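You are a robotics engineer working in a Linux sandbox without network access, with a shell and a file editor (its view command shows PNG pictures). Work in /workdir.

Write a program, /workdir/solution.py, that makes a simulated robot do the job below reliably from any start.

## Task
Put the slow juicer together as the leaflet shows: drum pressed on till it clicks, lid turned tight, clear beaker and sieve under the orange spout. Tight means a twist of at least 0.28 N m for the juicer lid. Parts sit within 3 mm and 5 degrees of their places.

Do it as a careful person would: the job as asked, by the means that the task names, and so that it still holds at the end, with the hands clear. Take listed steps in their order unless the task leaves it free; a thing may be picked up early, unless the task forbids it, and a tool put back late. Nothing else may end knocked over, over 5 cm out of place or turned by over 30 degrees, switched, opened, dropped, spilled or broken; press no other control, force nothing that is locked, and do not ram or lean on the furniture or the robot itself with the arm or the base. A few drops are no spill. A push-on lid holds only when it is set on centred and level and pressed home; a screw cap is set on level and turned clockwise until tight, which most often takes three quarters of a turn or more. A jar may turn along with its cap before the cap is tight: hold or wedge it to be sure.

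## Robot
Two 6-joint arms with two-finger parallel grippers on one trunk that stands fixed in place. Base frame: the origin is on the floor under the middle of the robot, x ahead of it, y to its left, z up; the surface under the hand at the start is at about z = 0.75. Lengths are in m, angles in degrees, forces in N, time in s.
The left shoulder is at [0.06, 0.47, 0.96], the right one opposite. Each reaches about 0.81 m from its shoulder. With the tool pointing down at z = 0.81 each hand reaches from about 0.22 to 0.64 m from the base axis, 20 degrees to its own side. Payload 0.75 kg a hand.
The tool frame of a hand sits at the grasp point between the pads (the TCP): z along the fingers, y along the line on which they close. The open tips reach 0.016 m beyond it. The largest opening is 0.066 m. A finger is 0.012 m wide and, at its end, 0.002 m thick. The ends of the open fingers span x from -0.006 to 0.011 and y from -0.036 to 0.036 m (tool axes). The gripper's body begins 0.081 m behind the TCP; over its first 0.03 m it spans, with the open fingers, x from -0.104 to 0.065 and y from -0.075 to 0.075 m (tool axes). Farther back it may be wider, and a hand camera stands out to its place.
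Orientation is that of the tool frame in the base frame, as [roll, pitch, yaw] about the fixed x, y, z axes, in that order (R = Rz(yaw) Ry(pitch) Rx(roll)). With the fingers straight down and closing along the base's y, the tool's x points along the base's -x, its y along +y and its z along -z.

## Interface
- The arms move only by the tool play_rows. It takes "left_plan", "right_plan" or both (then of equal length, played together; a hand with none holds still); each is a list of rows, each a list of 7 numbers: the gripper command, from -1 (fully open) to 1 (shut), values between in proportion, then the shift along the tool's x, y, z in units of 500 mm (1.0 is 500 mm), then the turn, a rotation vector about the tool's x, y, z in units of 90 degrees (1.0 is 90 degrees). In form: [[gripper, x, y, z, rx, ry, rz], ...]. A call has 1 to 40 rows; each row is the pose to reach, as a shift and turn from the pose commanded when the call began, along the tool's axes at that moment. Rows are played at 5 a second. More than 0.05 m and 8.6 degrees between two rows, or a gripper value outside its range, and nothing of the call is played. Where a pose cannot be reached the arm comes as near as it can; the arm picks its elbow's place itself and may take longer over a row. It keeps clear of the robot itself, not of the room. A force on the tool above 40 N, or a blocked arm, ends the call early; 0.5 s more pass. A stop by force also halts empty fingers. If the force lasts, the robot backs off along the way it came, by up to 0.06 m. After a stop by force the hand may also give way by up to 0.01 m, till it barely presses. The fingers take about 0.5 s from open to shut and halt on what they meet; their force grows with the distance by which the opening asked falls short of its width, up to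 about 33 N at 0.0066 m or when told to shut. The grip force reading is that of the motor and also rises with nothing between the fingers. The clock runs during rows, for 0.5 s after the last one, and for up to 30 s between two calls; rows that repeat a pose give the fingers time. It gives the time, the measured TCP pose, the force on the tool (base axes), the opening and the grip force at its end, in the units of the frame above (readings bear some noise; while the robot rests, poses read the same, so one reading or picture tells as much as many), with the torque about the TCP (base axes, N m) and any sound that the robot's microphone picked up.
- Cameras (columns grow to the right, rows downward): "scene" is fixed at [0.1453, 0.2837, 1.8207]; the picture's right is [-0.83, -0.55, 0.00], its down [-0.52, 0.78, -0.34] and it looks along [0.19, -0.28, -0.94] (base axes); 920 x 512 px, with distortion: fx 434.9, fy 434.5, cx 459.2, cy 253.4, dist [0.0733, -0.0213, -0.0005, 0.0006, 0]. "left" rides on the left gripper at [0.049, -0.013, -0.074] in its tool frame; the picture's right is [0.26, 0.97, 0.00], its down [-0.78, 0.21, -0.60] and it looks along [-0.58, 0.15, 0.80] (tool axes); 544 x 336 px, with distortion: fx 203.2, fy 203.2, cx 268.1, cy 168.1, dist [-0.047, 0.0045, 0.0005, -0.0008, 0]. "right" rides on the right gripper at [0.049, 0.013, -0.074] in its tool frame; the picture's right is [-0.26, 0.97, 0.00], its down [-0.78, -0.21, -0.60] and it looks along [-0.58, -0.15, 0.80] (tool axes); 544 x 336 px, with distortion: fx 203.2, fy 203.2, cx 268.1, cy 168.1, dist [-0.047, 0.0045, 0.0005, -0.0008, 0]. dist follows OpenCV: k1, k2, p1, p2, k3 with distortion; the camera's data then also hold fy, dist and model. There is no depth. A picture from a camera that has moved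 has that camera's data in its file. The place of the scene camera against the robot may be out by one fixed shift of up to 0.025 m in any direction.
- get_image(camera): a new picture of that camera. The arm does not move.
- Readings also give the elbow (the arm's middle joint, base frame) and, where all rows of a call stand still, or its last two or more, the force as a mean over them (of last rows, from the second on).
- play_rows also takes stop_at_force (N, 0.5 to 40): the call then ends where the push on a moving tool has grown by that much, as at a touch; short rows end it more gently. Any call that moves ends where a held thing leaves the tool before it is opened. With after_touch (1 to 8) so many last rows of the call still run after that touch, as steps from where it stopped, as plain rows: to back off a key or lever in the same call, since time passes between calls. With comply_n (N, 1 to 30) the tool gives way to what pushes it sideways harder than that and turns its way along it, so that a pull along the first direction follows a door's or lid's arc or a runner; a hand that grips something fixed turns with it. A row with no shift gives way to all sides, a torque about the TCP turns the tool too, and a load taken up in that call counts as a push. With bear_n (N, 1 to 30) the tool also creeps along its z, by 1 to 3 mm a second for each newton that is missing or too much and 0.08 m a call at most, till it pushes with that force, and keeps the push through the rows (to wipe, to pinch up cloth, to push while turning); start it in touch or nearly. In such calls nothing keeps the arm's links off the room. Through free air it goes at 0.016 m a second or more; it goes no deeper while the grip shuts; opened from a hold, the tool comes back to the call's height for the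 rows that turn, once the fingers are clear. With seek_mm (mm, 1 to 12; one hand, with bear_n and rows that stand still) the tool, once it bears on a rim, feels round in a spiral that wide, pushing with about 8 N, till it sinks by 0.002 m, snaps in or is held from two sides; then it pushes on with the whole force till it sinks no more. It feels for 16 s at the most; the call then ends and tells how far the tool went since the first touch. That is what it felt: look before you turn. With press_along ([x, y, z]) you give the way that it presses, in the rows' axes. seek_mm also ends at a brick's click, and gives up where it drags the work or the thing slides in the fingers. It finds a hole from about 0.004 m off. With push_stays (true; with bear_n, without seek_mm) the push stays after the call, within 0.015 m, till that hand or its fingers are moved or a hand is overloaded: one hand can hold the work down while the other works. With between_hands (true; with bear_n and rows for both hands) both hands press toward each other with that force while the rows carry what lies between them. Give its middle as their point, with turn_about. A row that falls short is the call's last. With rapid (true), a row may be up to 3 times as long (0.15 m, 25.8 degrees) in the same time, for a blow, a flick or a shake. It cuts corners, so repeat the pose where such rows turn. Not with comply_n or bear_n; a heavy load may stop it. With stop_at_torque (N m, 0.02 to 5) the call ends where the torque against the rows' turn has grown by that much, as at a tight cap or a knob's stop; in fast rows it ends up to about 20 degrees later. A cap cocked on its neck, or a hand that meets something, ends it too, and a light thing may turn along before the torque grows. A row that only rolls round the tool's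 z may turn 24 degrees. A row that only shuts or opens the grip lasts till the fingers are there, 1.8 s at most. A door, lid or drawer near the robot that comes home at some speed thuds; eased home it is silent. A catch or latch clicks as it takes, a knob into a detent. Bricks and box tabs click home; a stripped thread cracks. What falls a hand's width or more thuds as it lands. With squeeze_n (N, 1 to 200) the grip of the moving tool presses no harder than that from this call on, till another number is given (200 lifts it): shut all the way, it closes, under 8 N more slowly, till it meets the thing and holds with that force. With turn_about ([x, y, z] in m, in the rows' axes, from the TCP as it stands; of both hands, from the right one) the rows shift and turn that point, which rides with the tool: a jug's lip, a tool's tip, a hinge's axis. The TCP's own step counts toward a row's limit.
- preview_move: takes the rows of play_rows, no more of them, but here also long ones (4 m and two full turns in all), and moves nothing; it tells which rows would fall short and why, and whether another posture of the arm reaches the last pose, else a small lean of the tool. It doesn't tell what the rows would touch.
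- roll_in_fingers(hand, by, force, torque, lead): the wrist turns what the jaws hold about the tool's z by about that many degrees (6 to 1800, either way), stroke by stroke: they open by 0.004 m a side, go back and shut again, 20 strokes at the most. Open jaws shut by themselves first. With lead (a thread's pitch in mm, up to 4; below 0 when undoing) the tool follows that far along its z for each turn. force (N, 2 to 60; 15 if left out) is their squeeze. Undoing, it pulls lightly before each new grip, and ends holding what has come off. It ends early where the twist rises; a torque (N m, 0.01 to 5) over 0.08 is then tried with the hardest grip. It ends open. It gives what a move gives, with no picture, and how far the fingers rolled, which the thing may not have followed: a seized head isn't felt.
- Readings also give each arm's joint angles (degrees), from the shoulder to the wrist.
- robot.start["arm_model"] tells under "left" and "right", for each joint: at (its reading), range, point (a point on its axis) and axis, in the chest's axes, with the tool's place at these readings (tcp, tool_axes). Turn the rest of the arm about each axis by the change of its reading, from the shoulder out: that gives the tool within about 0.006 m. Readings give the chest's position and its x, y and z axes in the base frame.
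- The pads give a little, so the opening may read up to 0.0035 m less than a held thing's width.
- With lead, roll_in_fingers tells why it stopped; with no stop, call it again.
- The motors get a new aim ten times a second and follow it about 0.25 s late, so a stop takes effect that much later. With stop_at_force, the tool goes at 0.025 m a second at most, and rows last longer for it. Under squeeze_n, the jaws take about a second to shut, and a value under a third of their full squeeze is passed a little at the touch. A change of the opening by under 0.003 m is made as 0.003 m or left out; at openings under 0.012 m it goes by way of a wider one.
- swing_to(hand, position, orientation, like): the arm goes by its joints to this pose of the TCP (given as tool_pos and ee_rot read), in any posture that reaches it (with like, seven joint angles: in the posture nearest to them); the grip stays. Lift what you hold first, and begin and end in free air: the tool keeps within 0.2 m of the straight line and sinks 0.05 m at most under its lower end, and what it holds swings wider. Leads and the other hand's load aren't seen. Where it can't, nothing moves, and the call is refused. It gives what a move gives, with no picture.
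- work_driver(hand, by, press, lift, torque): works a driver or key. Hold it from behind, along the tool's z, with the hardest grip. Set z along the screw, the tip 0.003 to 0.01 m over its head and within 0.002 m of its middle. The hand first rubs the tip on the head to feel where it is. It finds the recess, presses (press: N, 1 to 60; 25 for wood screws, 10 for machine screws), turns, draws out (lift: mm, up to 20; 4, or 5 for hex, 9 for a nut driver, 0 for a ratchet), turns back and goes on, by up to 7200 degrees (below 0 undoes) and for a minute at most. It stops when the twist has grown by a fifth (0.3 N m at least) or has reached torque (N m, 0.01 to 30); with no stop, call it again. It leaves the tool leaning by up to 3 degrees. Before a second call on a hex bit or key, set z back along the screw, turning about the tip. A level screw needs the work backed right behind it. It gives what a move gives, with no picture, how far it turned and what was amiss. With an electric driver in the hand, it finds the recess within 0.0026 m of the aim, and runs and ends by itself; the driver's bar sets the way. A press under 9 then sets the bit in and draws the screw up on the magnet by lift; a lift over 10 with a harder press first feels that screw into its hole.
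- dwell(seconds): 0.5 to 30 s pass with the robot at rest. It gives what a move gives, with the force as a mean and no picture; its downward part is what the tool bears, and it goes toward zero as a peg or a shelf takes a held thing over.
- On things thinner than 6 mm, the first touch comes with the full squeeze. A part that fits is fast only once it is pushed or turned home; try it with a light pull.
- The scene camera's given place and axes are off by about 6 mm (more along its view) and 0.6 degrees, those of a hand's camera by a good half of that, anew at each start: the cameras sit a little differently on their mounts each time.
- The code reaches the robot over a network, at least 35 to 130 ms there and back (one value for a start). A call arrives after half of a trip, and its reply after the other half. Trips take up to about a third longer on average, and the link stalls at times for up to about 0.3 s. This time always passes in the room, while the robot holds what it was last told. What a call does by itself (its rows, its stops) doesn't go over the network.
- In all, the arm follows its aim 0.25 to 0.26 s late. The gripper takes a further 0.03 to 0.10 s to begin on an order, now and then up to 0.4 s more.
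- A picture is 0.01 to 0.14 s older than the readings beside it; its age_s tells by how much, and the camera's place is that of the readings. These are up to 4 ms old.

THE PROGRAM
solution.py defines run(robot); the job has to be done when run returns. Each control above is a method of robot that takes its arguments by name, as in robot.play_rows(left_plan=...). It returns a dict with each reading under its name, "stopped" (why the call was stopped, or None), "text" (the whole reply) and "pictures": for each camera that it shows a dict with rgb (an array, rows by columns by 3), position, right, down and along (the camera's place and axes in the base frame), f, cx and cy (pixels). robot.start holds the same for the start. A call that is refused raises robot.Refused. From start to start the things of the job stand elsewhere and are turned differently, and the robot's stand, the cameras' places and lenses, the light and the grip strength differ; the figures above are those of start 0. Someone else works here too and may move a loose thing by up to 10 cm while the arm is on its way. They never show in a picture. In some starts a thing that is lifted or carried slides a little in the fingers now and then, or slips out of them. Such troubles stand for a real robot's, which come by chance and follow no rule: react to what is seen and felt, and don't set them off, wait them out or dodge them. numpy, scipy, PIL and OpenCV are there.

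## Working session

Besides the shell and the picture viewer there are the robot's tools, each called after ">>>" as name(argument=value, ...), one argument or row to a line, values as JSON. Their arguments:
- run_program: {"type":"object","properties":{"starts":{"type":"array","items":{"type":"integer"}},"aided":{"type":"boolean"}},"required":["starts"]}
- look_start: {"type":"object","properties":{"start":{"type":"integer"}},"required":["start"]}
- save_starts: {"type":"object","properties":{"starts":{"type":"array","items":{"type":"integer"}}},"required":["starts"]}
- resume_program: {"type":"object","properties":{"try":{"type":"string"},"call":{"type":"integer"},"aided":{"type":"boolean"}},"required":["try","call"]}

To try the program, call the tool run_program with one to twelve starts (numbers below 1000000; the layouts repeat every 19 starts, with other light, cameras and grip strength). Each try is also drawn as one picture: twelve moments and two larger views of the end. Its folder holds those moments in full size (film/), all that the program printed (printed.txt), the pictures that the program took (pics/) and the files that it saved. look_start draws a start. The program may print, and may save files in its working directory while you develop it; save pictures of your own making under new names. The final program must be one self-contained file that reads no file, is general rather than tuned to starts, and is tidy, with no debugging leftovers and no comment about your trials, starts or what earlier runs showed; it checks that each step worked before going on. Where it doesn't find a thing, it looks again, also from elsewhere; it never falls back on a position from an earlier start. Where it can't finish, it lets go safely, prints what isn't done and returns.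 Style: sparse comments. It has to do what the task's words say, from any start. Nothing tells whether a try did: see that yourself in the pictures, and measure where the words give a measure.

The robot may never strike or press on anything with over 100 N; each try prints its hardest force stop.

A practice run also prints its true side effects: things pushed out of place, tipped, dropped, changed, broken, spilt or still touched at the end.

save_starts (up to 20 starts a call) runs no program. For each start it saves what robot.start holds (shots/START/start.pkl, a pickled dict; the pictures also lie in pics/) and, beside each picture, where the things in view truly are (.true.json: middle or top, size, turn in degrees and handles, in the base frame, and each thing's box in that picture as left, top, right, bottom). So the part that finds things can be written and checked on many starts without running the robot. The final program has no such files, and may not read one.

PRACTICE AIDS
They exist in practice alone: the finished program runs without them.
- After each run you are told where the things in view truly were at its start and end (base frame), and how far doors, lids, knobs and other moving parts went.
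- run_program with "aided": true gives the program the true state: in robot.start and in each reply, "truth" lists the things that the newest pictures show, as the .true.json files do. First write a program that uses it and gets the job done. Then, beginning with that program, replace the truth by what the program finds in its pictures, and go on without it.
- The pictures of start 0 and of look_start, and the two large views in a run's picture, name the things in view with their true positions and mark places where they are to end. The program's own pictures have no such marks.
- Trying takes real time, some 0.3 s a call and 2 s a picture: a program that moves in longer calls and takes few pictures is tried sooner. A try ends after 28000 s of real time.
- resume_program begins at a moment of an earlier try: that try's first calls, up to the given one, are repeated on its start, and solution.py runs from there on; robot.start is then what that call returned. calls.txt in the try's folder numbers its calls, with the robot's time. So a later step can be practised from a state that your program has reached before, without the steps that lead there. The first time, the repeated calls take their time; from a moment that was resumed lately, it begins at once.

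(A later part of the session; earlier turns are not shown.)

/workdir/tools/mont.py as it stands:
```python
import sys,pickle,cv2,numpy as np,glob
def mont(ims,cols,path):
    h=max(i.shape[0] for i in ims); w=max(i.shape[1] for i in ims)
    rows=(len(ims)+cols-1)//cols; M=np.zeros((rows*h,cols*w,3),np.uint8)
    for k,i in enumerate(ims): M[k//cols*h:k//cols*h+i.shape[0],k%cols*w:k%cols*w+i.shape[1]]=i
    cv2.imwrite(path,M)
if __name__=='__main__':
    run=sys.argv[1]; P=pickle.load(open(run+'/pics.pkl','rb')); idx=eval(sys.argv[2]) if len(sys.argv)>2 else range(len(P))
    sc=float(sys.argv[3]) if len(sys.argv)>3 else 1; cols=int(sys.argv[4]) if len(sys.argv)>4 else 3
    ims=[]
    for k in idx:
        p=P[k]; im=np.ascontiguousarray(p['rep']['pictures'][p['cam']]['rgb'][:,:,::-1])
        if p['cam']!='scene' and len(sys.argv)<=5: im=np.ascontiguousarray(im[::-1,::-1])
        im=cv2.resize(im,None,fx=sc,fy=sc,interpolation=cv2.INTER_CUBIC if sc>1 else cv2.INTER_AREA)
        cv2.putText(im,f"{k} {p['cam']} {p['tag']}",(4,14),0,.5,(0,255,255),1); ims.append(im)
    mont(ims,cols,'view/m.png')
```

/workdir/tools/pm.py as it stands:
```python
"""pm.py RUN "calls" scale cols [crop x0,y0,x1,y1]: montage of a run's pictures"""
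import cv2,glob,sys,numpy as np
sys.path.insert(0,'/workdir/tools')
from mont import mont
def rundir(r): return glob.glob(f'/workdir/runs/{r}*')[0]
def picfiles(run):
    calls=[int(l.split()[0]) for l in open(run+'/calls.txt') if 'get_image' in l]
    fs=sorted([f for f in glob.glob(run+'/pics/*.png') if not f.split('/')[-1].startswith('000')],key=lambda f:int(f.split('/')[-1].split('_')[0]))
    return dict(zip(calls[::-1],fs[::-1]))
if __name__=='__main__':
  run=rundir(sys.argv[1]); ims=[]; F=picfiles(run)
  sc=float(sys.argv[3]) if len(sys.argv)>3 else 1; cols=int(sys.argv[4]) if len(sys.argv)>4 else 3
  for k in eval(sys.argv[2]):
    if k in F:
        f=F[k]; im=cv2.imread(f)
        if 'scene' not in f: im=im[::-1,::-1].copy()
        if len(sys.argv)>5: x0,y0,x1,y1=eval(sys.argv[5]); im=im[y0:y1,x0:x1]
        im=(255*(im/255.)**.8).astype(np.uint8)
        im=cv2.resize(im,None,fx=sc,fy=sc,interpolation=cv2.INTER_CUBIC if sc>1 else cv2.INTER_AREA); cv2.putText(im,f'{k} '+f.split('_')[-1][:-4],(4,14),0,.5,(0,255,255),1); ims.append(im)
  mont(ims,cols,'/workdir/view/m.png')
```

>>> run_program(
  starts=[68,69,70,71,72,73,74,75,76,77,78,79],
  aided=true,
)

```text
start 68: the program ran to its end; ended at 909 s after 503 calls; force stops 0; side effects: none; picture: runs/041_start68/film.png
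truly, at the start (base frame, m): slow juicer base middle [0.602, 0.056, 0.813], turned -92.0 degrees; green wiper cage middle [0.531, 0.266, 0.781], turned -92.0 degrees; clear juice beaker middle [0.427, 0.476, 0.786], turned -92.0 degrees; froth sieve middle [0.423, 0.382, 0.769], turned -92.0 degrees; orange seal middle [0.42, 0.3, 0.759], turned -92.0 degrees; cone strainer middle [0.539, -0.267, 0.786], turned -87.0 degrees; black pulp beaker middle [0.544, -0.361, 0.786], turned -87.0 degrees; brown auger middle [0.416, -0.157, 0.788], turned -87.0 degrees; cream feed cone middle [0.426, -0.248, 0.771], turned -87.0 degrees; black pusher middle [0.431, -0.342, 0.79], turned -87.0 degrees; juicing drum middle [0.537, 0.423, 0.779], turned -92.0 degrees; juicer lid middle [0.528, -0.157, 0.796], turned -87.0 degrees; right juicer tray middle [0.482, -0.254, 0.756], turned -87.0 degrees
truly, at the end (base frame, m): slow juicer base middle [0.454, 0.06, 0.813], turned -91.0 degrees; green wiper cage middle [0.454, 0.06, 0.883], turned -124.0 degrees; clear juice beaker middle [0.455, 0.154, 0.794], turned -172.0 degrees; froth sieve middle [0.455, 0.154, 0.819], turned -152.0 degrees; orange seal middle [0.454, 0.059, 0.86], turned -137.0 degrees; cone strainer middle [0.455, 0.059, 0.888], turned -86.0 degrees; black pulp beaker middle [0.451, -0.035, 0.794], turned -38.0 degrees; brown auger middle [0.454, 0.06, 0.9], turned -107.0 degrees; cream feed cone middle [0.454, 0.06, 0.979], turned -51.0 degrees; black pusher middle [0.454, 0.061, 0.975], turned -38.0 degrees; juicing drum middle [0.454, 0.061, 0.875], turned -90.0 degrees; juicer lid middle [0.454, 0.06, 0.932], turned -137.0 degrees; left juicer tray middle [0.481, 0.37, 0.756], turned -92.0 degrees
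truly, parts that move: window handle turns from 0 (shut) to 90 (open) degrees: 0 at the start, 0 to 0 on the way, 0 at the end
[245] Seal: it slipped out of the fingers.
[431] The lid is tight: 1.14 N m after 92 degrees.
[501] The juicer is put together.

start 69: the program ran to its end; ended at 821 s after 468 calls; force stops 0; side effects: none; picture: runs/041_start69/film.png
truly, at the start (base frame, m): slow juicer base middle [0.5, 0.055, 0.813], turned -90.0 degrees; green wiper cage middle [0.441, 0.268, 0.781], turned -92.0 degrees; clear juice beaker middle [0.334, 0.477, 0.786], turned -92.0 degrees; froth sieve middle [0.332, 0.383, 0.769], turned -92.0 degrees; orange seal middle [0.33, 0.301, 0.759], turned -92.0 degrees; cone strainer middle [0.436, -0.271, 0.786], turned -92.0 degrees; black pulp beaker middle [0.433, -0.365, 0.786], turned -92.0 degrees; brown auger middle [0.322, -0.152, 0.788], turned -92.0 degrees; cream feed cone middle [0.325, -0.244, 0.771], turned -92.0 degrees; black pusher middle [0.322, -0.338, 0.79], turned -92.0 degrees; juicing drum middle [0.445, 0.425, 0.779], turned -92.0 degrees; juicer lid middle [0.434, -0.161, 0.796], turned -92.0 degrees; right juicer tray middle [0.381, -0.254, 0.756], turned -92.0 degrees; bar spoon middle [0.525, -0.31, 0.754], turned 88.0 degrees; left juicer tray middle [0.39, 0.371, 0.756], turned -92.0 degrees; blue ice cream ball middle [0.613, -0.22, 0.779], turned -10.0 degrees
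truly, at the end (base frame, m): slow juicer base middle [0.366, 0.06, 0.813], turned -87.0 degrees; green wiper cage middle [0.366, 0.06, 0.883], turned -109.0 degrees; clear juice beaker middle [0.36, 0.153, 0.794], turned -112.0 degrees; froth sieve middle [0.361, 0.153, 0.819], turned -161.0 degrees; orange seal middle [0.367, 0.06, 0.86], turned -108.0 degrees; cone strainer middle [0.367, 0.06, 0.888], turned -40.0 degrees; black pulp beaker middle [0.371, -0.034, 0.794], turned -62.0 degrees; brown auger middle [0.366, 0.06, 0.9], turned -101.0 degrees; cream feed cone middle [0.367, 0.06, 0.979], turned -51.0 degrees; black pusher middle [0.367, 0.06, 0.975], turned -31.0 degrees; juicing drum middle [0.366, 0.061, 0.875], turned -87.0 degrees; juicer lid middle [0.366, 0.06, 0.932], turned 179.0 degrees; left juicer tray middle [0.39, 0.371, 0.756], turned -92.0 degrees; paper straw middle [0.573, 0.631, 0.858], turned -84.0 degrees; paper straw middle [0.545, 0.68, 0.858], turned 145.0 degrees; paper straw middle [0.552, 0.686, 0.858], turned 134.0 degrees
[404] The lid is tight: 1.21 N m after 96 degrees.
[466] The juicer is put together.

start 70: the program ran to its end; ended at 883 s after 492 calls; force stops 0; side effects: none; picture: runs/041_start70/film.png
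truly, at the start (base frame, m): slow juicer base middle [0.55, 0.055, 0.813], turned -90.0 degrees; green wiper cage middle [0.499, 0.258, 0.781], turned -90.0 degrees; clear juice beaker middle [0.387, 0.464, 0.786], turned -90.0 degrees; froth sieve middle [0.387, 0.37, 0.769], turned -90.0 degrees; orange seal middle [0.387, 0.288, 0.759], turned -90.0 degrees; cone strainer middle [0.494, -0.273, 0.786], turned -87.0 degrees; black pulp beaker middle [0.498, -0.367, 0.786], turned -87.0 degrees; brown auger middle [0.371, -0.163, 0.788], turned -87.0 degrees; cream feed cone middle [0.381, -0.254, 0.771], turned -87.0 degrees; black pusher middle [0.385, -0.348, 0.79], turned -87.0 degrees; juicing drum middle [0.499, 0.415, 0.779], turned -90.0 degrees; juicer lid middle [0.483, -0.164, 0.796], turned -87.0 degrees; left juicer tray middle [0.445, 0.36, 0.756], turned -90.0 degrees; right juicer tray middle [0.437, -0.26, 0.756], turned -87.0 degrees; juicer leaflet middle [0.755, 0.055, 0.883], turned -90.0 degrees
truly, at the end (base frame, m): slow juicer base middle [0.416, 0.054, 0.813], turned -85.0 degrees; green wiper cage middle [0.416, 0.054, 0.883], turned -106.0 degrees; clear juice beaker middle [0.407, 0.148, 0.794], turned -110.0 degrees; froth sieve middle [0.407, 0.148, 0.819], turned -95.0 degrees; orange seal middle [0.416, 0.054, 0.86], turned -117.0 degrees; cone strainer middle [0.416, 0.055, 0.888], turned -30.0 degrees; black pulp beaker middle [0.424, -0.039, 0.794], turned -45.0 degrees; brown auger middle [0.415, 0.054, 0.9], turned -52.0 degrees; cream feed cone middle [0.416, 0.054, 0.979], turned -43.0 degrees; black pusher middle [0.416, 0.054, 0.975], turned -30.0 degrees; juicing drum middle [0.416, 0.055, 0.875], turned -84.0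 degrees; juicer lid middle [0.416, 0.054, 0.932], turned -134.0 degrees; left juicer tray middle [0.445, 0.36, 0.756], turned -90.0 degrees
truly, parts that move: window handle turns from 0 (shut) to 90 (open) degrees: 0 at the start, 0 to 0 on the way, 0 at the end
[126] Sieve: it slipped out of the fingers.
[242] Seal: it slipped out of the fingers.
[425] The lid is tight: 0.83 N m after 96 degrees.
[490] The juicer is put together.

start 71: the program ran to its end; ended at 862 s after 479 calls; force stops 0; side effects: none; picture: runs/041_start71/film.png
truly, at the start (base frame, m): slow juicer base middle [0.5, 0.055, 0.813], turned -90.0 degrees; green wiper cage middle [0.44, 0.293, 0.781], turned -88.0 degrees; clear juice beaker middle [0.322, 0.495, 0.786], turned -88.0 degrees; froth sieve middle [0.325, 0.401, 0.769], turned -88.0 degrees; orange seal middle [0.328, 0.319, 0.759], turned -88.0 degrees; cone strainer middle [0.439, -0.272, 0.786], turned -87.0 degrees; black pulp beaker middle [0.443, -0.366, 0.786], turned -87.0 degrees; brown auger middle [0.315, -0.162, 0.788], turned -87.0 degrees; cream feed cone middle [0.325, -0.254, 0.771], turned -87.0 degrees; black pusher middle [0.33, -0.348, 0.79], turned -87.0 degrees; juicing drum middle [0.436, 0.45, 0.779], turned -88.0 degrees; juicer lid middle [0.427, -0.163, 0.796], turned -87.0 degrees; right juicer tray middle [0.382, -0.259, 0.756], turned -87.0 degrees; bar spoon middle [0.525, -0.31, 0.754], turned 88.0 degrees; blue ice cream ball middle [0.613, -0.22, 0.779], turned -10.0 degrees; green ice cream ball middle [0.631, -0.188, 0.779], turned -50.0 degrees
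truly, at the end (base frame, m): slow juicer base middle [0.347, 0.064, 0.813], turned -88.0 degrees; green wiper cage middle [0.347, 0.064, 0.883], turned -121.0 degrees; clear juice beaker middle [0.342, 0.158, 0.794], turned 171.0 degrees; froth sieve middle [0.342, 0.158, 0.819], turned -89.0 degrees; cone strainer middle [0.348, 0.063, 0.888], turned -37.0 degrees; black pulp beaker middle [0.351, -0.029, 0.794], turned -46.0 degrees; brown auger middle [0.347, 0.064, 0.9], turned -97.0 degrees; cream feed cone middle [0.347, 0.064, 0.979], turned -39.0 degrees; black pusher middle [0.347, 0.064, 0.975], turned -28.0 degrees; juicing drum middle [0.347, 0.065, 0.875], turned -88.0 degrees; juicer lid middle [0.347, 0.064, 0.932], turned -137.0 degrees; left juicer tray middle [0.383, 0.393, 0.756], turned -88.0 degrees; paper straw middle [0.572, 0.631, 0.858], turned -84.0 degrees; paper straw middle [0.545, 0.68, 0.858], turned 145.0 degrees; right juicer tray middle [0.382, -0.259, 0.756], turned -87.0 degrees; paper straw middle [0.552, 0.686, 0.858], turned 134.0 degrees
[398] The lid is tight: 0.95 N m after 96 degrees.
[475] Pusher: it does not sit in its place.
[478] The juicer is put together.

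start 72: the program ran to its end; ended at 862 s after 474 calls; force stops 0; side effects: none; picture: runs/041_start72/film.png
truly, at the start (base frame, m): slow juicer base middle [0.55, 0.005, 0.813], turned -90.0 degrees; green wiper cage middle [0.499, 0.208, 0.781], turned -90.0 degrees; clear juice beaker middle [0.387, 0.414, 0.786], turned -90.0 degrees; froth sieve middle [0.387, 0.32, 0.769], turned -90.0 degrees; orange seal middle [0.387, 0.238, 0.759], turned -90.0 degrees; cone strainer middle [0.493, -0.333, 0.786], turned -92.0 degrees; black pulp beaker middle [0.489, -0.427, 0.786], turned -92.0 degrees; brown auger middle [0.38, -0.212, 0.788], turned -92.0 degrees; cream feed cone middle [0.382, -0.305, 0.771], turned -92.0 degrees; black pusher middle [0.378, -0.399, 0.79], turned -92.0 degrees; juicing drum middle [0.499, 0.365, 0.779], turned -90.0 degrees; juicer lid middle [0.491, -0.223, 0.796], turned -92.0 degrees; left juicer tray middle [0.445, 0.31, 0.756], turned -90.0 degrees; right juicer tray middle [0.437, -0.315, 0.756], turned -92.0 degrees
truly, at the end (base frame, m): slow juicer base middle [0.421, 0.002, 0.813], turned -83.0 degrees; green wiper cage middle [0.422, 0.002, 0.883], turned -109.0 degrees; clear juice beaker middle [0.409, 0.096, 0.794], turned -110.0 degrees; froth sieve middle [0.409, 0.096, 0.819], turned -90.0 degrees; orange seal middle [0.421, 0.002, 0.86], turned -95.0 degrees; cone strainer middle [0.421, 0.002, 0.888], turned -70.0 degrees; black pulp beaker middle [0.431, -0.092, 0.794], turned -43.0 degrees; brown auger middle [0.421, 0.003, 0.9], turned -83.0 degrees; cream feed cone middle [0.421, 0.002, 0.979], turned -49.0 degrees; black pusher middle [0.422, 0.003, 0.975], turned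 -83.0 degrees; juicing drum middle [0.421, 0.003, 0.875], turned -83.0 degrees; juicer lid middle [0.421, 0.002, 0.932], turned -143.0 degrees; right juicer tray middle [0.437, -0.315, 0.756], turned -92.0 degrees; left juicer tray middle [0.445, 0.31, 0.756], turned -90.0 degrees; paper straw middle [0.595, 0.63, 0.858], turned 145.0 degrees; paper straw middle [0.602, 0.636, 0.858], turned 134.0 degrees
truly, parts that move: window handle turns from 0 (shut) to 90 (open) degrees: 0 at the start, 0 to 0 on the way, 0 at the end
[401] The lid is tight: 1.06 N m after 96 degrees.
[472] The juicer is put together.

start 73: the program ran to its end; ended at 1254 s after 616 calls; force stops 0; side effects: none; picture: runs/041_start73/film.png
truly, at the start (base frame, m): slow juicer base middle [0.464, -0.046, 0.813], turned -93.0 degrees; green wiper cage middle [0.382, 0.158, 0.781], turned -92.0 degrees; clear juice beaker middle [0.276, 0.367, 0.786], turned -92.0 degrees; froth sieve middle [0.273, 0.273, 0.769], turned -92.0 degrees; orange seal middle [0.27, 0.191, 0.759], turned -92.0 degrees; cone strainer middle [0.389, -0.407, 0.786], turned -89.0 degrees; black pulp beaker middle [0.391, -0.501, 0.786], turned -89.0 degrees; brown auger middle [0.268, -0.294, 0.788], turned -89.0 degrees; cream feed cone middle [0.276, -0.385, 0.771], turned -89.0 degrees; black pusher middle [0.278, -0.479, 0.79], turned -89.0 degrees; juicing drum middle [0.386, 0.315, 0.779], turned -92.0 degrees; juicer lid middle [0.38, -0.297, 0.796], turned -89.0 degrees; right juicer tray middle [0.332, -0.392, 0.756], turned -89.0 degrees; bar spoon middle [0.475, -0.41, 0.754], turned 88.0 degrees; blue ice cream ball middle [0.563, -0.32, 0.779], turned -10.0 degrees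; green ice cream ball middle [0.581, -0.288, 0.779], turned -50.0 degrees
truly, at the end (base frame, m): slow juicer base middle [0.287, -0.063, 0.813], turned -97.0 degrees; green wiper cage middle [0.288, -0.063, 0.883], turned -118.0 degrees; clear juice beaker middle [0.299, 0.03, 0.794], turned -91.0 degrees; froth sieve middle [0.299, 0.03, 0.819], turned -69.0 degrees; orange seal middle [0.287, -0.063, 0.86], turned -107.0 degrees; cone strainer middle [0.324, -0.399, 0.781], turned 128.0 degrees; black pulp beaker middle [0.275, -0.156, 0.794], turned -59.0 degrees; brown auger middle [0.268, -0.294, 0.788], turned -89.0 degrees; cream feed cone middle [0.263, -0.38, 0.771], turned -94.0 degrees; black pusher middle [0.278, -0.479, 0.79], turned -89.0 degrees; juicing drum middle [0.287, -0.062, 0.875], turned -97.0 degrees; juicer lid middle [0.377, -0.291, 0.796], turned -90.0 degrees; paper straw middle [0.495, 0.58, 0.858], turned 145.0 degrees; right juicer tray middle [0.332, -0.392, 0.756], turned -89.0 degrees; paper straw middle [0.502, 0.586, 0.858], turned 134.0 degrees; paper straw middle [0.522, 0.531, 0.858], turned -84.0 degrees
truly, parts that move: window handle turns from 0 (shut) to 90 (open) degrees: 0 at the start, 0 to 0 on the way, 0 at the end
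[225] Seal: it slipped out of the fingers.
[284] Strainer: it slipped out of the fingers.
[332] Strainer: it was not found.
[379] Strainer: it was not found.
[426] Strainer: it was not found.
[473] Strainer: it was not found.
[520] Strainer: it was not found.
[567] Strainer: it was not found.
[614] Strainer: it was not found.
[614] Stopped: the strainer could not be fitted. Not fitted: strainer, auger, lid, feed cone, pusher.

start 74: the program ran to its end; ended at 872 s after 498 calls; force stops 0; side effects: none; picture: runs/041_start74/film.png
truly, at the start (base frame, m): slow juicer base middle [0.5, 0.055, 0.813], turned -90.0 degrees; green wiper cage middle [0.428, 0.264, 0.781], turned -92.0 degrees; clear juice beaker middle [0.325, 0.474, 0.786], turned -92.0 degrees; froth sieve middle [0.321, 0.38, 0.769], turned -92.0 degrees; orange seal middle [0.318, 0.298, 0.759], turned -92.0 degrees; cone strainer middle [0.451, -0.266, 0.786], turned -90.0 degrees; black pulp beaker middle [0.451, -0.36, 0.786], turned -90.0 degrees; brown auger middle [0.333, -0.15, 0.788], turned -90.0 degrees; cream feed cone middle [0.339, -0.242, 0.771], turned -90.0 degrees; black pusher middle [0.339, -0.336, 0.79], turned -90.0 degrees; juicing drum middle [0.435, 0.42, 0.779], turned -92.0 degrees; juicer lid middle [0.445, -0.156, 0.796], turned -90.0 degrees; right juicer tray middle [0.395, -0.25, 0.756], turned -90.0 degrees; bar spoon middle [0.525, -0.31, 0.754], turned 88.0 degrees; blue ice cream ball middle [0.613, -0.22, 0.779], turned -10.0 degrees; green ice cream ball middle [0.631, -0.188, 0.779], turned -50.0 degrees
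truly, at the end (base frame, m): slow juicer base middle [0.346, 0.063, 0.813], turned -82.0 degrees; green wiper cage middle [0.346, 0.063, 0.883], turned -125.0 degrees; clear juice beaker middle [0.333, 0.155, 0.794], turned -112.0 degrees; froth sieve middle [0.333, 0.156, 0.819], turned -162.0 degrees; orange seal middle [0.346, 0.062, 0.86], turned -118.0 degrees; cone strainer middle [0.346, 0.062, 0.888], turned -38.0 degrees; black pulp beaker middle [0.359, -0.03, 0.794], turned -35.0 degrees; brown auger middle [0.346, 0.063, 0.9], turned -20.0 degrees; cream feed cone middle [0.346, 0.063, 0.979], turned -48.0 degrees; black pusher middle [0.347, 0.064, 0.975], turned -80.0 degrees; juicing drum middle [0.346, 0.064, 0.875], turned -82.0 degrees; juicer lid middle [0.346, 0.063, 0.932], turned -130.0 degrees; window handle middle [0.246, -0.699, 1.287], turned to 0.0 degrees (shut 0.0, open 90.0); left juicer tray middle [0.379, 0.368, 0.756], turned -92.0 degrees; paper straw middle [0.572, 0.631, 0.858], turned -84.0 degrees; paper straw middle [0.545, 0.68, 0.858], turned 145.0 degrees
truly, parts that move: window handle turns from 0 (shut) to 90 (open) degrees: 0 at the start, 0 to 0 on the way, 0 at the end
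[429] The lid is tight: 1.20 N m after 96 degrees.
[496] The juicer is put together.

start 75: the program ran to its end; ended at 1409 s after 759 calls; force stops 0; side effects: none; picture: runs/041_start75/film.png
truly, at the start (base frame, m): slow juicer base middle [0.5, 0.055, 0.813], turned -90.0 degrees; green wiper cage middle [0.427, 0.282, 0.781], turned -91.0 degrees; clear juice beaker middle [0.319, 0.49, 0.786], turned -91.0 degrees; froth sieve middle [0.317, 0.396, 0.769], turned -91.0 degrees; orange seal middle [0.316, 0.314, 0.759], turned -91.0 degrees; cone strainer middle [0.442, -0.282, 0.786], turned -91.0 degrees; black pulp beaker middle [0.441, -0.376, 0.786], turned -91.0 degrees; brown auger middle [0.326, -0.165, 0.788], turned -91.0 degrees; cream feed cone middle [0.331, -0.257, 0.771], turned -91.0 degrees; black pusher middle [0.329, -0.351, 0.79], turned -91.0 degrees; juicing drum middle [0.43, 0.439, 0.779], turned -91.0 degrees; juicer lid middle [0.438, -0.172, 0.796], turned -91.0 degrees; right juicer tray middle [0.386, -0.266, 0.756], turned -91.0 degrees; bar spoon middle [0.525, -0.31, 0.754], turned 88.0 degrees; blue ice cream ball middle [0.613, -0.22, 0.779], turned -10.0 degrees; green ice cream ball middle [0.631, -0.188, 0.779], turned -50.0 degrees
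truly, at the end (base frame, m): slow juicer base middle [0.334, 0.065, 0.813], turned -73.0 degrees; green wiper cage middle [0.334, 0.064, 0.883], turned -127.0 degrees; clear juice beaker middle [0.307, 0.154, 0.794], turned -122.0 degrees; froth sieve middle [0.307, 0.154, 0.819], turned -160.0 degrees; orange seal middle [0.334, 0.065, 0.86], turned -126.0 degrees; cone strainer middle [0.334, 0.065, 0.888], turned -39.0 degrees; black pulp beaker middle [0.361, -0.026, 0.794], turned -41.0 degrees; brown auger middle [0.335, 0.065, 0.9], turned -40.0 degrees; cream feed cone middle [0.335, 0.065, 0.979], turned -40.0 degrees; black pusher middle [0.334, 0.066, 0.975], turned -31.0 degrees; juicing drum middle [0.334, 0.066, 0.875], turned -75.0 degrees; juicer lid middle [0.334, 0.065, 0.932], turned 180.0 degrees; left juicer tray middle [0.372, 0.386, 0.756], turned -90.0 degrees; paper straw middle [0.573, 0.631, 0.858], turned -84.0 degrees; paper straw middle [0.545, 0.68, 0.858], turned 145.0 degrees; right juicer tray middle [0.386, -0.266, 0.756], turned -91.0 degrees
[51] Base: the base is not where it was; looking again.
[236] Drum: it catches on its way down.
[306] Drum: it catches on its way down.
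[373] Drum: it catches on its way down.
[440] Drum: it catches on its way down.
[694] The lid is tight: 0.93 N m after 96 degrees.
[757] The juicer is put together.

start 76: the program ran to its end; ended at 861 s after 494 calls; force stops 0; side effects: none; picture: runs/041_start76/film.png
truly, at the start (base frame, m): slow juicer base middle [0.55, 0.055, 0.813], turned -90.0 degrees; green wiper cage middle [0.487, 0.29, 0.781], turned -90.0 degrees; clear juice beaker middle [0.376, 0.497, 0.786], turned -90.0 degrees; froth sieve middle [0.375, 0.403, 0.769], turned -90.0 degrees; orange seal middle [0.375, 0.321, 0.759], turned -90.0 degrees; cone strainer middle [0.484, -0.308, 0.786], turned -91.0 degrees; black pulp beaker middle [0.483, -0.402, 0.786], turned -91.0 degrees; brown auger middle [0.369, -0.189, 0.788], turned -91.0 degrees; cream feed cone middle [0.373, -0.282, 0.771], turned -91.0 degrees; black pusher middle [0.371, -0.376, 0.79], turned -91.0 degrees; juicing drum middle [0.488, 0.447, 0.779], turned -90.0 degrees; juicer lid middle [0.48, -0.198, 0.796], turned -91.0 degrees; right juicer tray middle [0.429, -0.291, 0.756], turned -91.0 degrees; bar spoon middle [0.575, -0.31, 0.754], turned 88.0 degrees; blue ice cream ball middle [0.663, -0.22, 0.779], turned -10.0 degrees; green ice cream ball middle [0.681, -0.188, 0.779], turned -50.0 degrees
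truly, at the end (base frame, m): slow juicer base middle [0.406, 0.051, 0.813], turned -86.0 degrees; green wiper cage middle [0.406, 0.051, 0.883], turned -124.0 degrees; clear juice beaker middle [0.401, 0.145, 0.794], turned -121.0 degrees; froth sieve middle [0.4, 0.144, 0.819], turned -90.0 degrees; orange seal middle [0.406, 0.051, 0.86], turned -96.0 degrees; cone strainer middle [0.407, 0.051, 0.888], turned -79.0 degrees; black pulp beaker middle [0.412, -0.042, 0.794], turned -42.0 degrees; brown auger middle [0.406, 0.05, 0.9], turned -101.0 degrees; cream feed cone middle [0.406, 0.051, 0.979], turned -42.0 degrees; black pusher middle [0.407, 0.052, 0.975], turned -72.0 degrees; juicing drum middle [0.406, 0.052, 0.875], turned -87.0 degrees; juicer lid middle [0.406, 0.051, 0.932], turned -131.0 degrees; left juicer tray middle [0.433, 0.392, 0.756], turned -90.0 degrees; right juicer tray middle [0.429, -0.291, 0.756], turned -91.0 degrees
truly, parts that move: window handle turns from 0 (shut) to 90 (open) degrees: 0 at the start, 0 to 0 on the way, 0 at the end
[237] Seal: it slipped out of the fingers.
[425] The lid is tight: 0.85 N m after 96 degrees.
[492] The juicer is put together.

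start 77: the program ran to its end; ended at 923 s after 530 calls; force stops 0; side effects: none; picture: runs/041_start77/film.png
truly, at the start (base frame, m): slow juicer base middle [0.6, 0.055, 0.813], turned -90.0 degrees; green wiper cage middle [0.549, 0.258, 0.781], turned -90.0 degrees; clear juice beaker middle [0.437, 0.464, 0.786], turned -90.0 degrees; froth sieve middle [0.437, 0.37, 0.769], turned -90.0 degrees; orange seal middle [0.437, 0.288, 0.759], turned -90.0 degrees; cone strainer middle [0.531, -0.292, 0.786], turned -91.0 degrees; black pulp beaker middle [0.531, -0.386, 0.786], turned -91.0 degrees; brown auger middle [0.414, -0.175, 0.788], turned -91.0 degrees; cream feed cone middle [0.42, -0.267, 0.771], turned -91.0 degrees; black pusher middle [0.419, -0.361, 0.79], turned -91.0 degrees; juicing drum middle [0.549, 0.415, 0.779], turned -90.0 degrees; juicer lid middle [0.526, -0.182, 0.796], turned -91.0 degrees; left juicer tray middle [0.495, 0.36, 0.756], turned -90.0 degrees; right juicer tray middle [0.475, -0.275, 0.756], turned -91.0 degrees
truly, at the end (base frame, m): slow juicer base middle [0.456, 0.048, 0.813], turned -88.0 degrees; green wiper cage middle [0.456, 0.048, 0.883], turned -120.0 degrees; clear juice beaker middle [0.454, 0.141, 0.794], turned -120.0 degrees; froth sieve middle [0.454, 0.141, 0.819], turned -99.0 degrees; orange seal middle [0.456, 0.047, 0.86], turned -119.0 degrees; cone strainer middle [0.455, 0.047, 0.888], turned -87.0 degrees; black pulp beaker middle [0.459, -0.046, 0.794], turned -41.0 degrees; brown auger middle [0.456, 0.048, 0.9], turned -101.0 degrees; cream feed cone middle [0.456, 0.048, 0.979], turned -40.0 degrees; black pusher middle [0.457, 0.048, 0.975], turned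 -40.0 degrees; juicing drum middle [0.456, 0.049, 0.875], turned -89.0 degrees; juicer lid middle [0.456, 0.048, 0.932], turned 180.0 degrees; left juicer tray middle [0.495, 0.36, 0.756], turned -90.0 degrees
truly, parts that move: window handle turns from 0 (shut) to 90 (open) degrees: 0 at the start, 0 to 0 on the way, 0 at the end
[61] Base: the base is not where it was; looking again.
[454] The lid is tight: 0.85 N m after 96 degrees.
[528] The juicer is put together.

start 78: the program ran to its end; ended at 886 s after 489 calls; force stops 0; side effects: none; picture: runs/041_start78/film.png
truly, at the start (base frame, m): slow juicer base middle [0.55, 0.005, 0.813], turned -90.0 degrees; green wiper cage middle [0.483, 0.223, 0.781], turned -92.0 degrees; clear juice beaker middle [0.38, 0.434, 0.786], turned -92.0 degrees; froth sieve middle [0.376, 0.34, 0.769], turned -92.0 degrees; orange seal middle [0.372, 0.258, 0.759], turned -92.0 degrees; cone strainer middle [0.489, -0.337, 0.786], turned -93.0 degrees; black pulp beaker middle [0.484, -0.431, 0.786], turned -93.0 degrees; brown auger middle [0.378, -0.214, 0.788], turned -93.0 degrees; cream feed cone middle [0.379, -0.307, 0.771], turned -93.0 degrees; black pusher middle [0.373, -0.4, 0.79], turned -93.0 degrees; juicing drum middle [0.49, 0.38, 0.779], turned -92.0 degrees; juicer lid middle [0.49, -0.227, 0.796], turned -93.0 degrees; right juicer tray middle [0.434, -0.318, 0.756], turned -93.0 degrees; bar spoon middle [0.575, -0.36, 0.754], turned 88.0 degrees; left juicer tray middle [0.433, 0.327, 0.756], turned -92.0 degrees; blue ice cream ball middle [0.663, -0.27, 0.779], turned -10.0 degrees
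truly, at the end (base frame, m): slow juicer base middle [0.395, 0.01, 0.813], turned -81.0 degrees; green wiper cage middle [0.396, 0.009, 0.883], turned -111.0 degrees; clear juice beaker middle [0.379, 0.102, 0.794], turned -162.0 degrees; froth sieve middle [0.379, 0.101, 0.819], turned -95.0 degrees; orange seal middle [0.395, 0.009, 0.86], turned -114.0 degrees; cone strainer middle [0.395, 0.009, 0.888], turned -59.0 degrees; black pulp beaker middle [0.41, -0.083, 0.794], turned -34.0 degrees; brown auger middle [0.395, 0.009, 0.9], turned -73.0 degrees; cream feed cone middle [0.395, 0.01, 0.979], turned -42.0 degrees; black pusher middle [0.395, 0.011, 0.975], turned -23.0 degrees; juicing drum middle [0.395, 0.011, 0.875], turned -80.0 degrees; juicer lid middle [0.395, 0.01, 0.932], turned -133.0 degrees; right juicer tray middle [0.434, -0.318, 0.756], turned -93.0 degrees; left juicer tray middle [0.433, 0.327, 0.756], turned -92.0 degrees; paper straw middle [0.595, 0.63, 0.858], turned 145.0 degrees; paper straw middle [0.602, 0.636, 0.858], turned 134.0 degrees
truly, parts that move: window handle turns from 0 (shut) to 90 (open) degrees: 0 at the start, 0 to 0 on the way, 0 at the end
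[61] Base: the base is not where it was; looking again.
[424] The lid is tight: 0.84 N m after 96 degrees.
[487] The juicer is put together.

start 79: the program ran to its end; ended at 887 s after 480 calls; force stops 0; side effects: none; picture: runs/041_start79/film.png
truly, at the start (base frame, m): slow juicer base middle [0.5, 0.005, 0.813], turned -90.0 degrees; green wiper cage middle [0.449, 0.208, 0.781], turned -90.0 degrees; clear juice beaker middle [0.337, 0.414, 0.786], turned -90.0 degrees; froth sieve middle [0.337, 0.32, 0.769], turned -90.0 degrees; orange seal middle [0.337, 0.238, 0.759], turned -90.0 degrees; cone strainer middle [0.441, -0.321, 0.786], turned -88.0 degrees; black pulp beaker middle [0.445, -0.415, 0.786], turned -88.0 degrees; brown auger middle [0.319, -0.21, 0.788], turned -88.0 degrees; cream feed cone middle [0.328, -0.301, 0.771], turned -88.0 degrees; black pusher middle [0.332, -0.395, 0.79], turned -88.0 degrees; juicing drum middle [0.449, 0.365, 0.779], turned -90.0 degrees; juicer lid middle [0.431, -0.211, 0.796], turned -88.0 degrees; right juicer tray middle [0.385, -0.307, 0.756], turned -88.0 degrees; left juicer tray middle [0.395, 0.31, 0.756], turned -90.0 degrees; juicer leaflet middle [0.705, 0.005, 0.883], turned -90.0 degrees; bar spoon middle [0.525, -0.36, 0.754], turned 88.0 degrees
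truly, at the end (base frame, m): slow juicer base middle [0.386, 0.001, 0.813], turned -89.0 degrees; green wiper cage middle [0.386, 0.001, 0.883], turned -122.0 degrees; clear juice beaker middle [0.383, 0.095, 0.794], turned -109.0 degrees; froth sieve middle [0.384, 0.095, 0.819], turned -80.0 degrees; orange seal middle [0.386, 0.002, 0.86], turned -106.0 degrees; cone strainer middle [0.385, 0.002, 0.888], turned -48.0 degrees; black pulp beaker middle [0.388, -0.092, 0.794], turned -57.0 degrees; brown auger middle [0.386, 0.001, 0.9], turned -57.0 degrees; cream feed cone middle [0.386, 0.001, 0.979], turned -38.0 degrees; black pusher middle [0.386, 0.002, 0.975], turned -8.0 degrees; juicing drum middle [0.386, 0.002, 0.875], turned -87.0 degrees; juicer lid middle [0.386, 0.001, 0.932], turned -128.0 degrees; paper straw middle [0.545, 0.63, 0.858], turned 145.0 degrees; right juicer tray middle [0.385, -0.307, 0.756], turned -88.0 degrees; paper straw middle [0.573, 0.581, 0.858], turned -84.0 degrees; paper straw middle [0.552, 0.636, 0.858], turned 134.0 degrees
[411] The lid is tight: 0.71 N m after 96 degrees.
[478] The juicer is put together.
```

```bash
cd /workdir; grep -nE "^\[(27[0-9]|28[0-9]|29[0-2])\]" runs/041_start73/log.txt | cut -c1-220; python3 tools/pm.py 041_start73 "range(270,296)" 1 3
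```

```text
390:[271]      move l 6 by [-4.3, 10.8, 31.9] miss [0.6, -0.3, -1.4] F [1.1, -4.6, -0.2] w 16.6 
391:[273]    fit cage 0.72 d0.5; base 0.82 d0.1; clear  0.08 d0.1; black  0.73 d0.1; sieve 0.53 d0.1; drum 0.66 d0.1; seal 0.75 d0.1
392:[273]    fit cage 0.72 d0.5; base 0.82 d0.1; clear  0.08 d0.1; black  0.73 d0.1; sieve 0.54 d0.1; drum 0.66 d0.1; seal 0.75 d0.1
393:[273]    fit cage 0.72 d0.5; base 0.82 d0.1; clear  0.08 d0.1; black  0.73 d0.1; sieve 0.54 d0.1; drum 0.66 d0.1; seal 0.74 d0.2
394:[273]   SEATED cage belief [-0.0, 0.4, 0.3] 0.3 true [1.0, 0.1, -0.0] 0 yaw -21.0
395:[273] == [273] before strainer  cpu 40
396:[273]   choose strainer left [inf, 20.0, -1.0, -130.0, -70.0]
397:[273]   choose strainer right [4.8, 20.0, -1.0, 20.0, 60.0]
398:[274]      move l 23 by [-2.2, 553.1, 148.5] miss [-0.2, 0.5, 1.8] F [-0.1, 0.4, -0.1] w 66.0 
399:[275]      move r 9 by [119.6, 31.7, -203.3] miss [0.1, 0.4, 1.0] F [-1.7, 1.2, 0.2] w 65.8 
400:[276]    fit strain 0.78 d2.4
401:[276]    fit strain 0.78 d2.4
402:[277]      move r 5 by [14.7, 7.9, -51.5] miss [-0.4, -0.2, -1.2] F [-1.0, -0.5, -1.2] w 22.9 
403:[278]    fit strain 0.77 d0.4
404:[278]    fit strain 0.77 d0.4
405:[279]      move r 1 by [1.3, 0.7, -1.5] miss [-0.0, -0.2, 0.1] F [1.5, -1.3, -1.9] w 22.9 
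406:[280]      move r 4 by [5.2, 2.7, -15.6] miss [-0.6, 0.3, 0.1] F [0.5, 1.5, 0.0] w 22.9 
407:[281]   held 3.1
408:[282]      move r 6 by [0.1, -0.6, 24.8] miss [-1.3, -0.1, -1.0] F [1.4, -0.6, -0.3] w 3.1 
409:[283]    fit strain 0.76 d3.3
410:[283]    fit strain 0.76 d3.4
411:[283]     watch strainer belief [122.3, -340.8, -77.4] 2.5 true [140.4, -331.4, -80.0] 2 yaw 12.0
412:[284]    call 284 says stopped in row 12 (right hand): the held thing left the tool; the commanded pose is now the measured one | stopped in row 12 (right hand): the held thing left the tool; the commanded pose is no
413:[284] Strainer: it slipped out of the fingers.
414:[286]      move r 10 by [-7.6, -6.5, 58.2] miss [0.4, -1.7, -0.5] F [0.4, -0.8, -0.8] w 14.0 
415:[286]   recovered
416:[287]      move r 6 by [-38.8, 31.5, -59.1] miss [-0.5, -0.4, -0.5] F [-0.9, -2.4, -2.4] w 66.0 
417:[289]    fit right  0.62 d0.6
418:[290]      move r 6 by [-50.9, -52.8, -51.4] miss [0.9, 0.4, -0.3] F [0.4, 0.5, -0.1] w 66.0 
419:[291]    fit right  0.61 d0.8
420:[292]      move r 13 by [23.7, 31.6, -6.2] miss [1.1, -0.6, 0.0] F [0.6, -0.7, -1.1] w 66.0 
```

View /workdir/view/m.png

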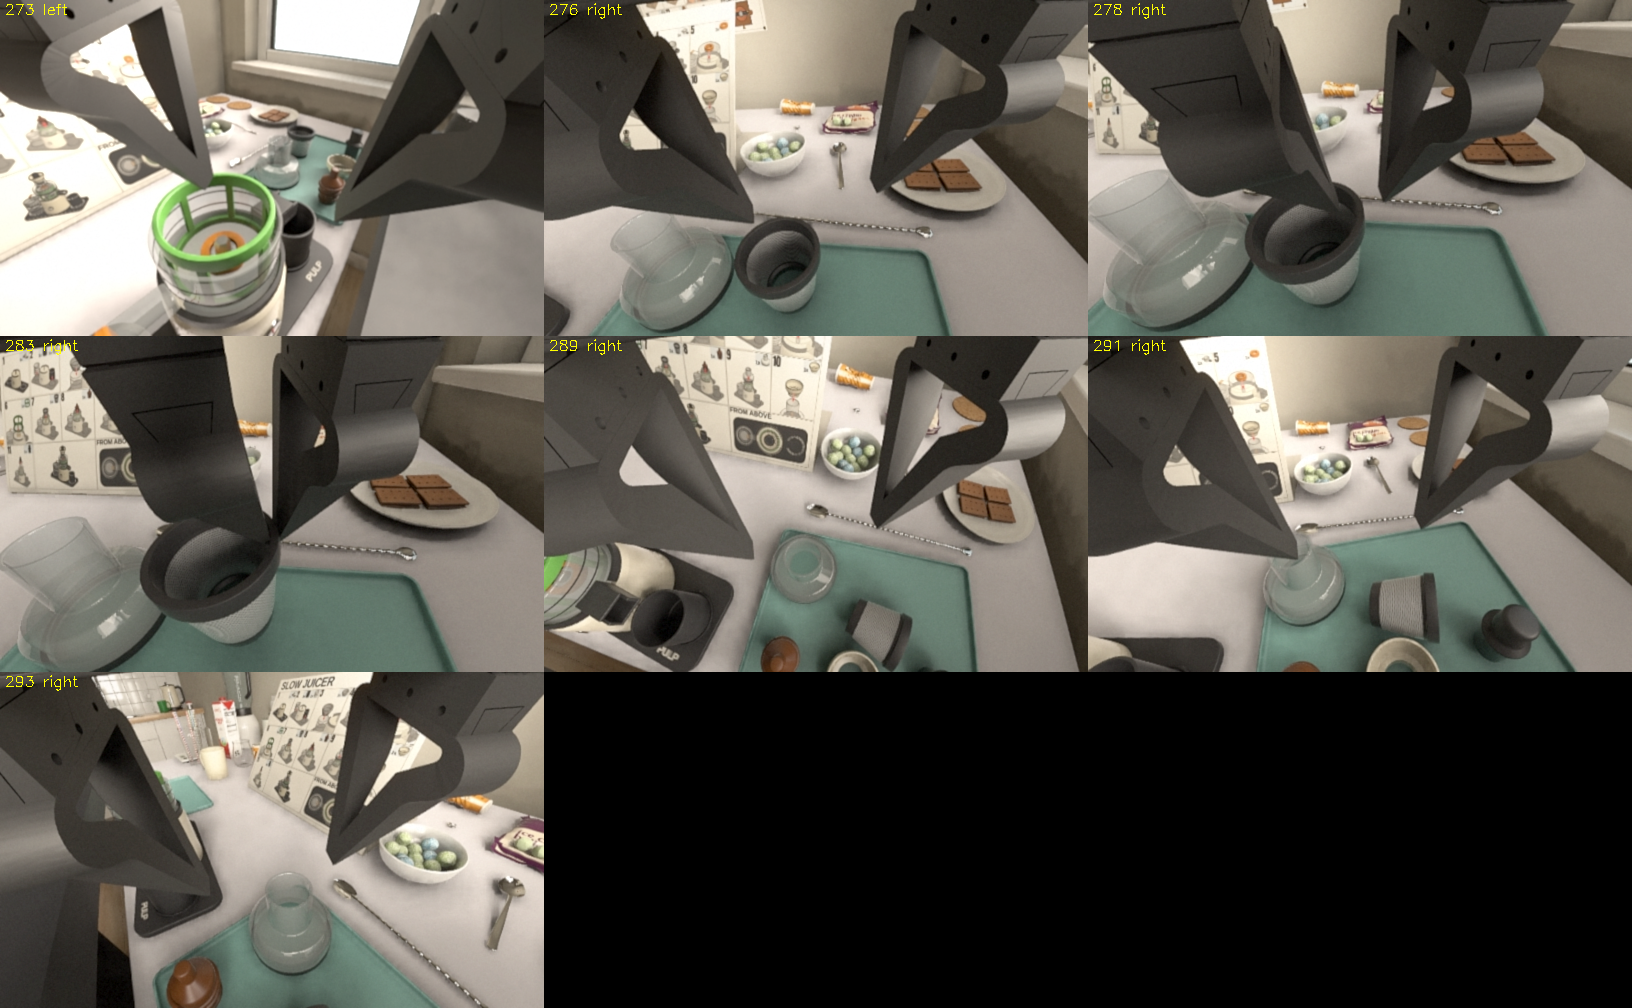

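```bash
cd /workdir; ls -d runs/0{18,19,21,32,37,41}* | wc -l; grep -H "slipped\|not seen in the fingers" runs/0*/printed.txt | cut -c1-120; echo; for f in $(grep -l "slipped" runs/0{19,32,37,41}*/log.txt); do echo == $f; grep -B5 "slipped" $f | grep -E "says|held|watch|move" | cut -c1-170; done
```

```text
53
runs/018_start26/printed.txt:[317] Lid: it slipped out of the fingers; trying again.
runs/019_start30/printed.txt:[270] Cage: it slipped out of the fingers; trying again.
runs/021_start40/printed.txt:Seal: it slipped out of the fingers.
runs/021_start43/printed.txt:Seal: it slipped out of the fingers.
runs/022_start40/printed.txt:[209] Seal: it slipped out of the fingers.
runs/032_start45/printed.txt:[340] Lid: it slipped out of the fingers.
runs/037_start57/printed.txt:[241] Seal: it slipped out of the fingers.
runs/041_start68/printed.txt:[245] Seal: it slipped out of the fingers.
runs/041_start70/printed.txt:[126] Sieve: it slipped out of the fingers.
runs/041_start70/printed.txt:[242] Seal: it slipped out of the fingers.
runs/041_start73/printed.txt:[225] Seal: it slipped out of the fingers.
runs/041_start73/printed.txt:[284] Strainer: it slipped out of the fingers.
runs/041_start76/printed.txt:[237] Seal: it slipped out of the fingers.

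== runs/019_start30/log.txt
[266]      move l 1 by [-1.4, 1.5, -0.7] miss [2.4, 0.9, 0.7] F [2.6, -0.1, -1.7] w 23.0 
[267]      move l 1 by [-2.4, -0.9, -0.7] miss [-0.3, 1.2, 0.8] F [-1.1, 1.6, -1.8] w 23.0 
[268]      move l 1 by [0.3, -1.2, -0.8] miss [-0.5, 1.1, -0.3] F [-3.3, 1.7, -0.6] w 23.0 
[269]   held 1.3
[270]      move l 6 by [0.3, 0.4, 25.0] miss [-0.2, 0.0, -0.2] F [2.4, -1.0, -0.8] w 1.3 
== runs/032_start45/log.txt
[336]      move r 8 by [14.2, 15.8, -29.7] miss [0.4, -2.2, -0.9] F [-1.3, -1.3, -1.9] w 65.9 
[337]      move r 1 by [-0.4, 2.2, 0.8] miss [1.3, -0.0, 0.2] F [3.3, 0.4, -0.6] w 65.9 
[338]      move r 1 by [-1.3, 0.0, -0.2] miss [0.6, 0.1, 0.8] F [1.7, 1.1, -1.6] w 65.9 
[339]   held 44.8
[340]    call 340 says stopped in row 8 (right hand): the held thing left the tool; the commanded pose is now the measured one | stopped in row 8 (right hand): the held t
== runs/037_start57/log.txt
[239]     watch seal belief [-4.2, 8.2, 23.5] 5.7 true [4.0, -0.3, 15.0] 2 yaw -24.0
[240]      move l 5 by [5.9, -5.5, -3.3] miss [-1.8, 1.0, 1.9] F [-2.2, 3.8, 0.1] w 33.3  off [-1.6, 1.3, 20.8]
[241]    call 241 says stopped in row 4 (left hand): the held thing left the tool; the commanded pose is now the measured one | stopped in row 4 (left hand): the held thi
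== runs/041_start68/log.txt
[241]      move l 3 by [3.8, 0.3, 0.4] miss [-2.0, -0.6, -1.2] F [0.1, -1.2, -0.6] w 32.8  off [-2.1, -0.7, 18.3]
[242]      move l 1 by [2.0, 0.6, 1.2] miss [-1.3, -0.0, -0.9] F [1.0, -1.3, 1.3] w 32.8  off [-1.3, 0.1, 18.5]
[243]      move l 1 by [1.3, 0.0, 0.9] miss [-0.3, -0.0, -0.4] F [1.2, -1.7, 0.0] w 32.8  off [-0.3, 0.1, 19.0]
[244]      move l 2 by [0.2, -0.1, -5.5] miss [-0.5, -0.5, 5.3] F [-5.2, 5.2, 2.6] w 32.6  off [-0.4, -0.6, 18.8]
[245]    call 245 says stopped in row 12 (left hand): the held thing left the tool; the commanded pose is now the measured one | stopped in row 12 (left hand): the held t
== runs/041_start70/log.txt
[122]      move l 1 by [-0.9, 0.6, -1.0] miss [0.9, -0.1, 0.7] F [-2.4, 0.2, 0.9] w 65.9 
[123]      move l 1 by [-0.9, 0.1, -0.8] miss [1.0, 0.1, -0.1] F [0.5, -0.1, -0.1] w 65.9 
[124]      move l 1 by [-1.0, -0.1, 0.1] miss [1.1, -0.4, 0.2] F [2.7, -0.4, -1.7] w 65.9 
[125]   held 57.0
[126]    call 126 says stopped in row 6 (left hand): the held thing left the tool; the commanded pose is now the measured one | stopped in row 6 (left hand): the held thi
[240]      move l 13 by [0.2, 0.3, 6.6] miss [-2.5, -2.2, -0.6] F [0.6, -2.6, -0.8] w 33.4  off [-2.7, -1.7, 19.3]
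[241]     watch seal belief [-8.0, 5.3, 23.3] 5.0 true [-0.3, -4.0, 10.0] 7 yaw -36.0
[242]    call 242 says stopped in row 8 (left hand): the held thing left the tool; the commanded pose is now the measured one | stopped in row 8 (left hand): the held thi
== runs/041_start73/log.txt
[223]      move l 3 by [1.2, 2.4, -5.5] miss [-1.5, -2.6, 5.4] F [-2.6, 3.2, 0.4] w 32.5  off [-1.1, -2.8, 15.4]
[224]     watch seal belief [-4.9, 4.8, 15.3] 4.5 true [1.4, -2.9, 7.0] 3 yaw -21.0
[225]    call 225 says stopped in row 9 (left hand): the held thing left the tool; the commanded pose is now the measured one | stopped in row 9 (left hand): the held thi
[282]      move r 6 by [0.1, -0.6, 24.8] miss [-1.3, -0.1, -1.0] F [1.4, -0.6, -0.3] w 3.1 
[283]     watch strainer belief [122.3, -340.8, -77.4] 2.5 true [140.4, -331.4, -80.0] 2 yaw 12.0
[284]    call 284 says stopped in row 12 (right hand): the held thing left the tool; the commanded pose is now the measured one | stopped in row 12 (right hand): the held
== runs/041_start76/log.txt
[233]      move l 1 by [-2.5, 0.1, -1.6] miss [3.3, 0.0, 2.0] F [3.9, -1.5, -1.1] w 32.8  off [3.2, -0.4, 13.8]
[234]      move l 1 by [-3.3, -0.0, -2.0] miss [3.7, 0.1, 2.3] F [1.4, -0.3, -2.3] w 32.8  off [3.7, -0.4, 14.2]
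[235]      move l 2 by [-3.7, -0.1, -3.7] miss [4.0, -0.4, 3.7] F [3.0, -1.7, 2.7] w 32.8  off [4.0, -1.0, 14.2]
[236]      move l 3 by [-3.9, 0.4, -7.3] miss [4.2, -0.7, 7.2] F [-0.8, 4.4, 0.8] w 32.8  off [4.3, -1.4, 14.1]
[237]    call 237 says stopped in row 21 (left hand): the held thing left the tool; the commanded pose is now the measured one | stopped in row 21 (left hand): the held t
```

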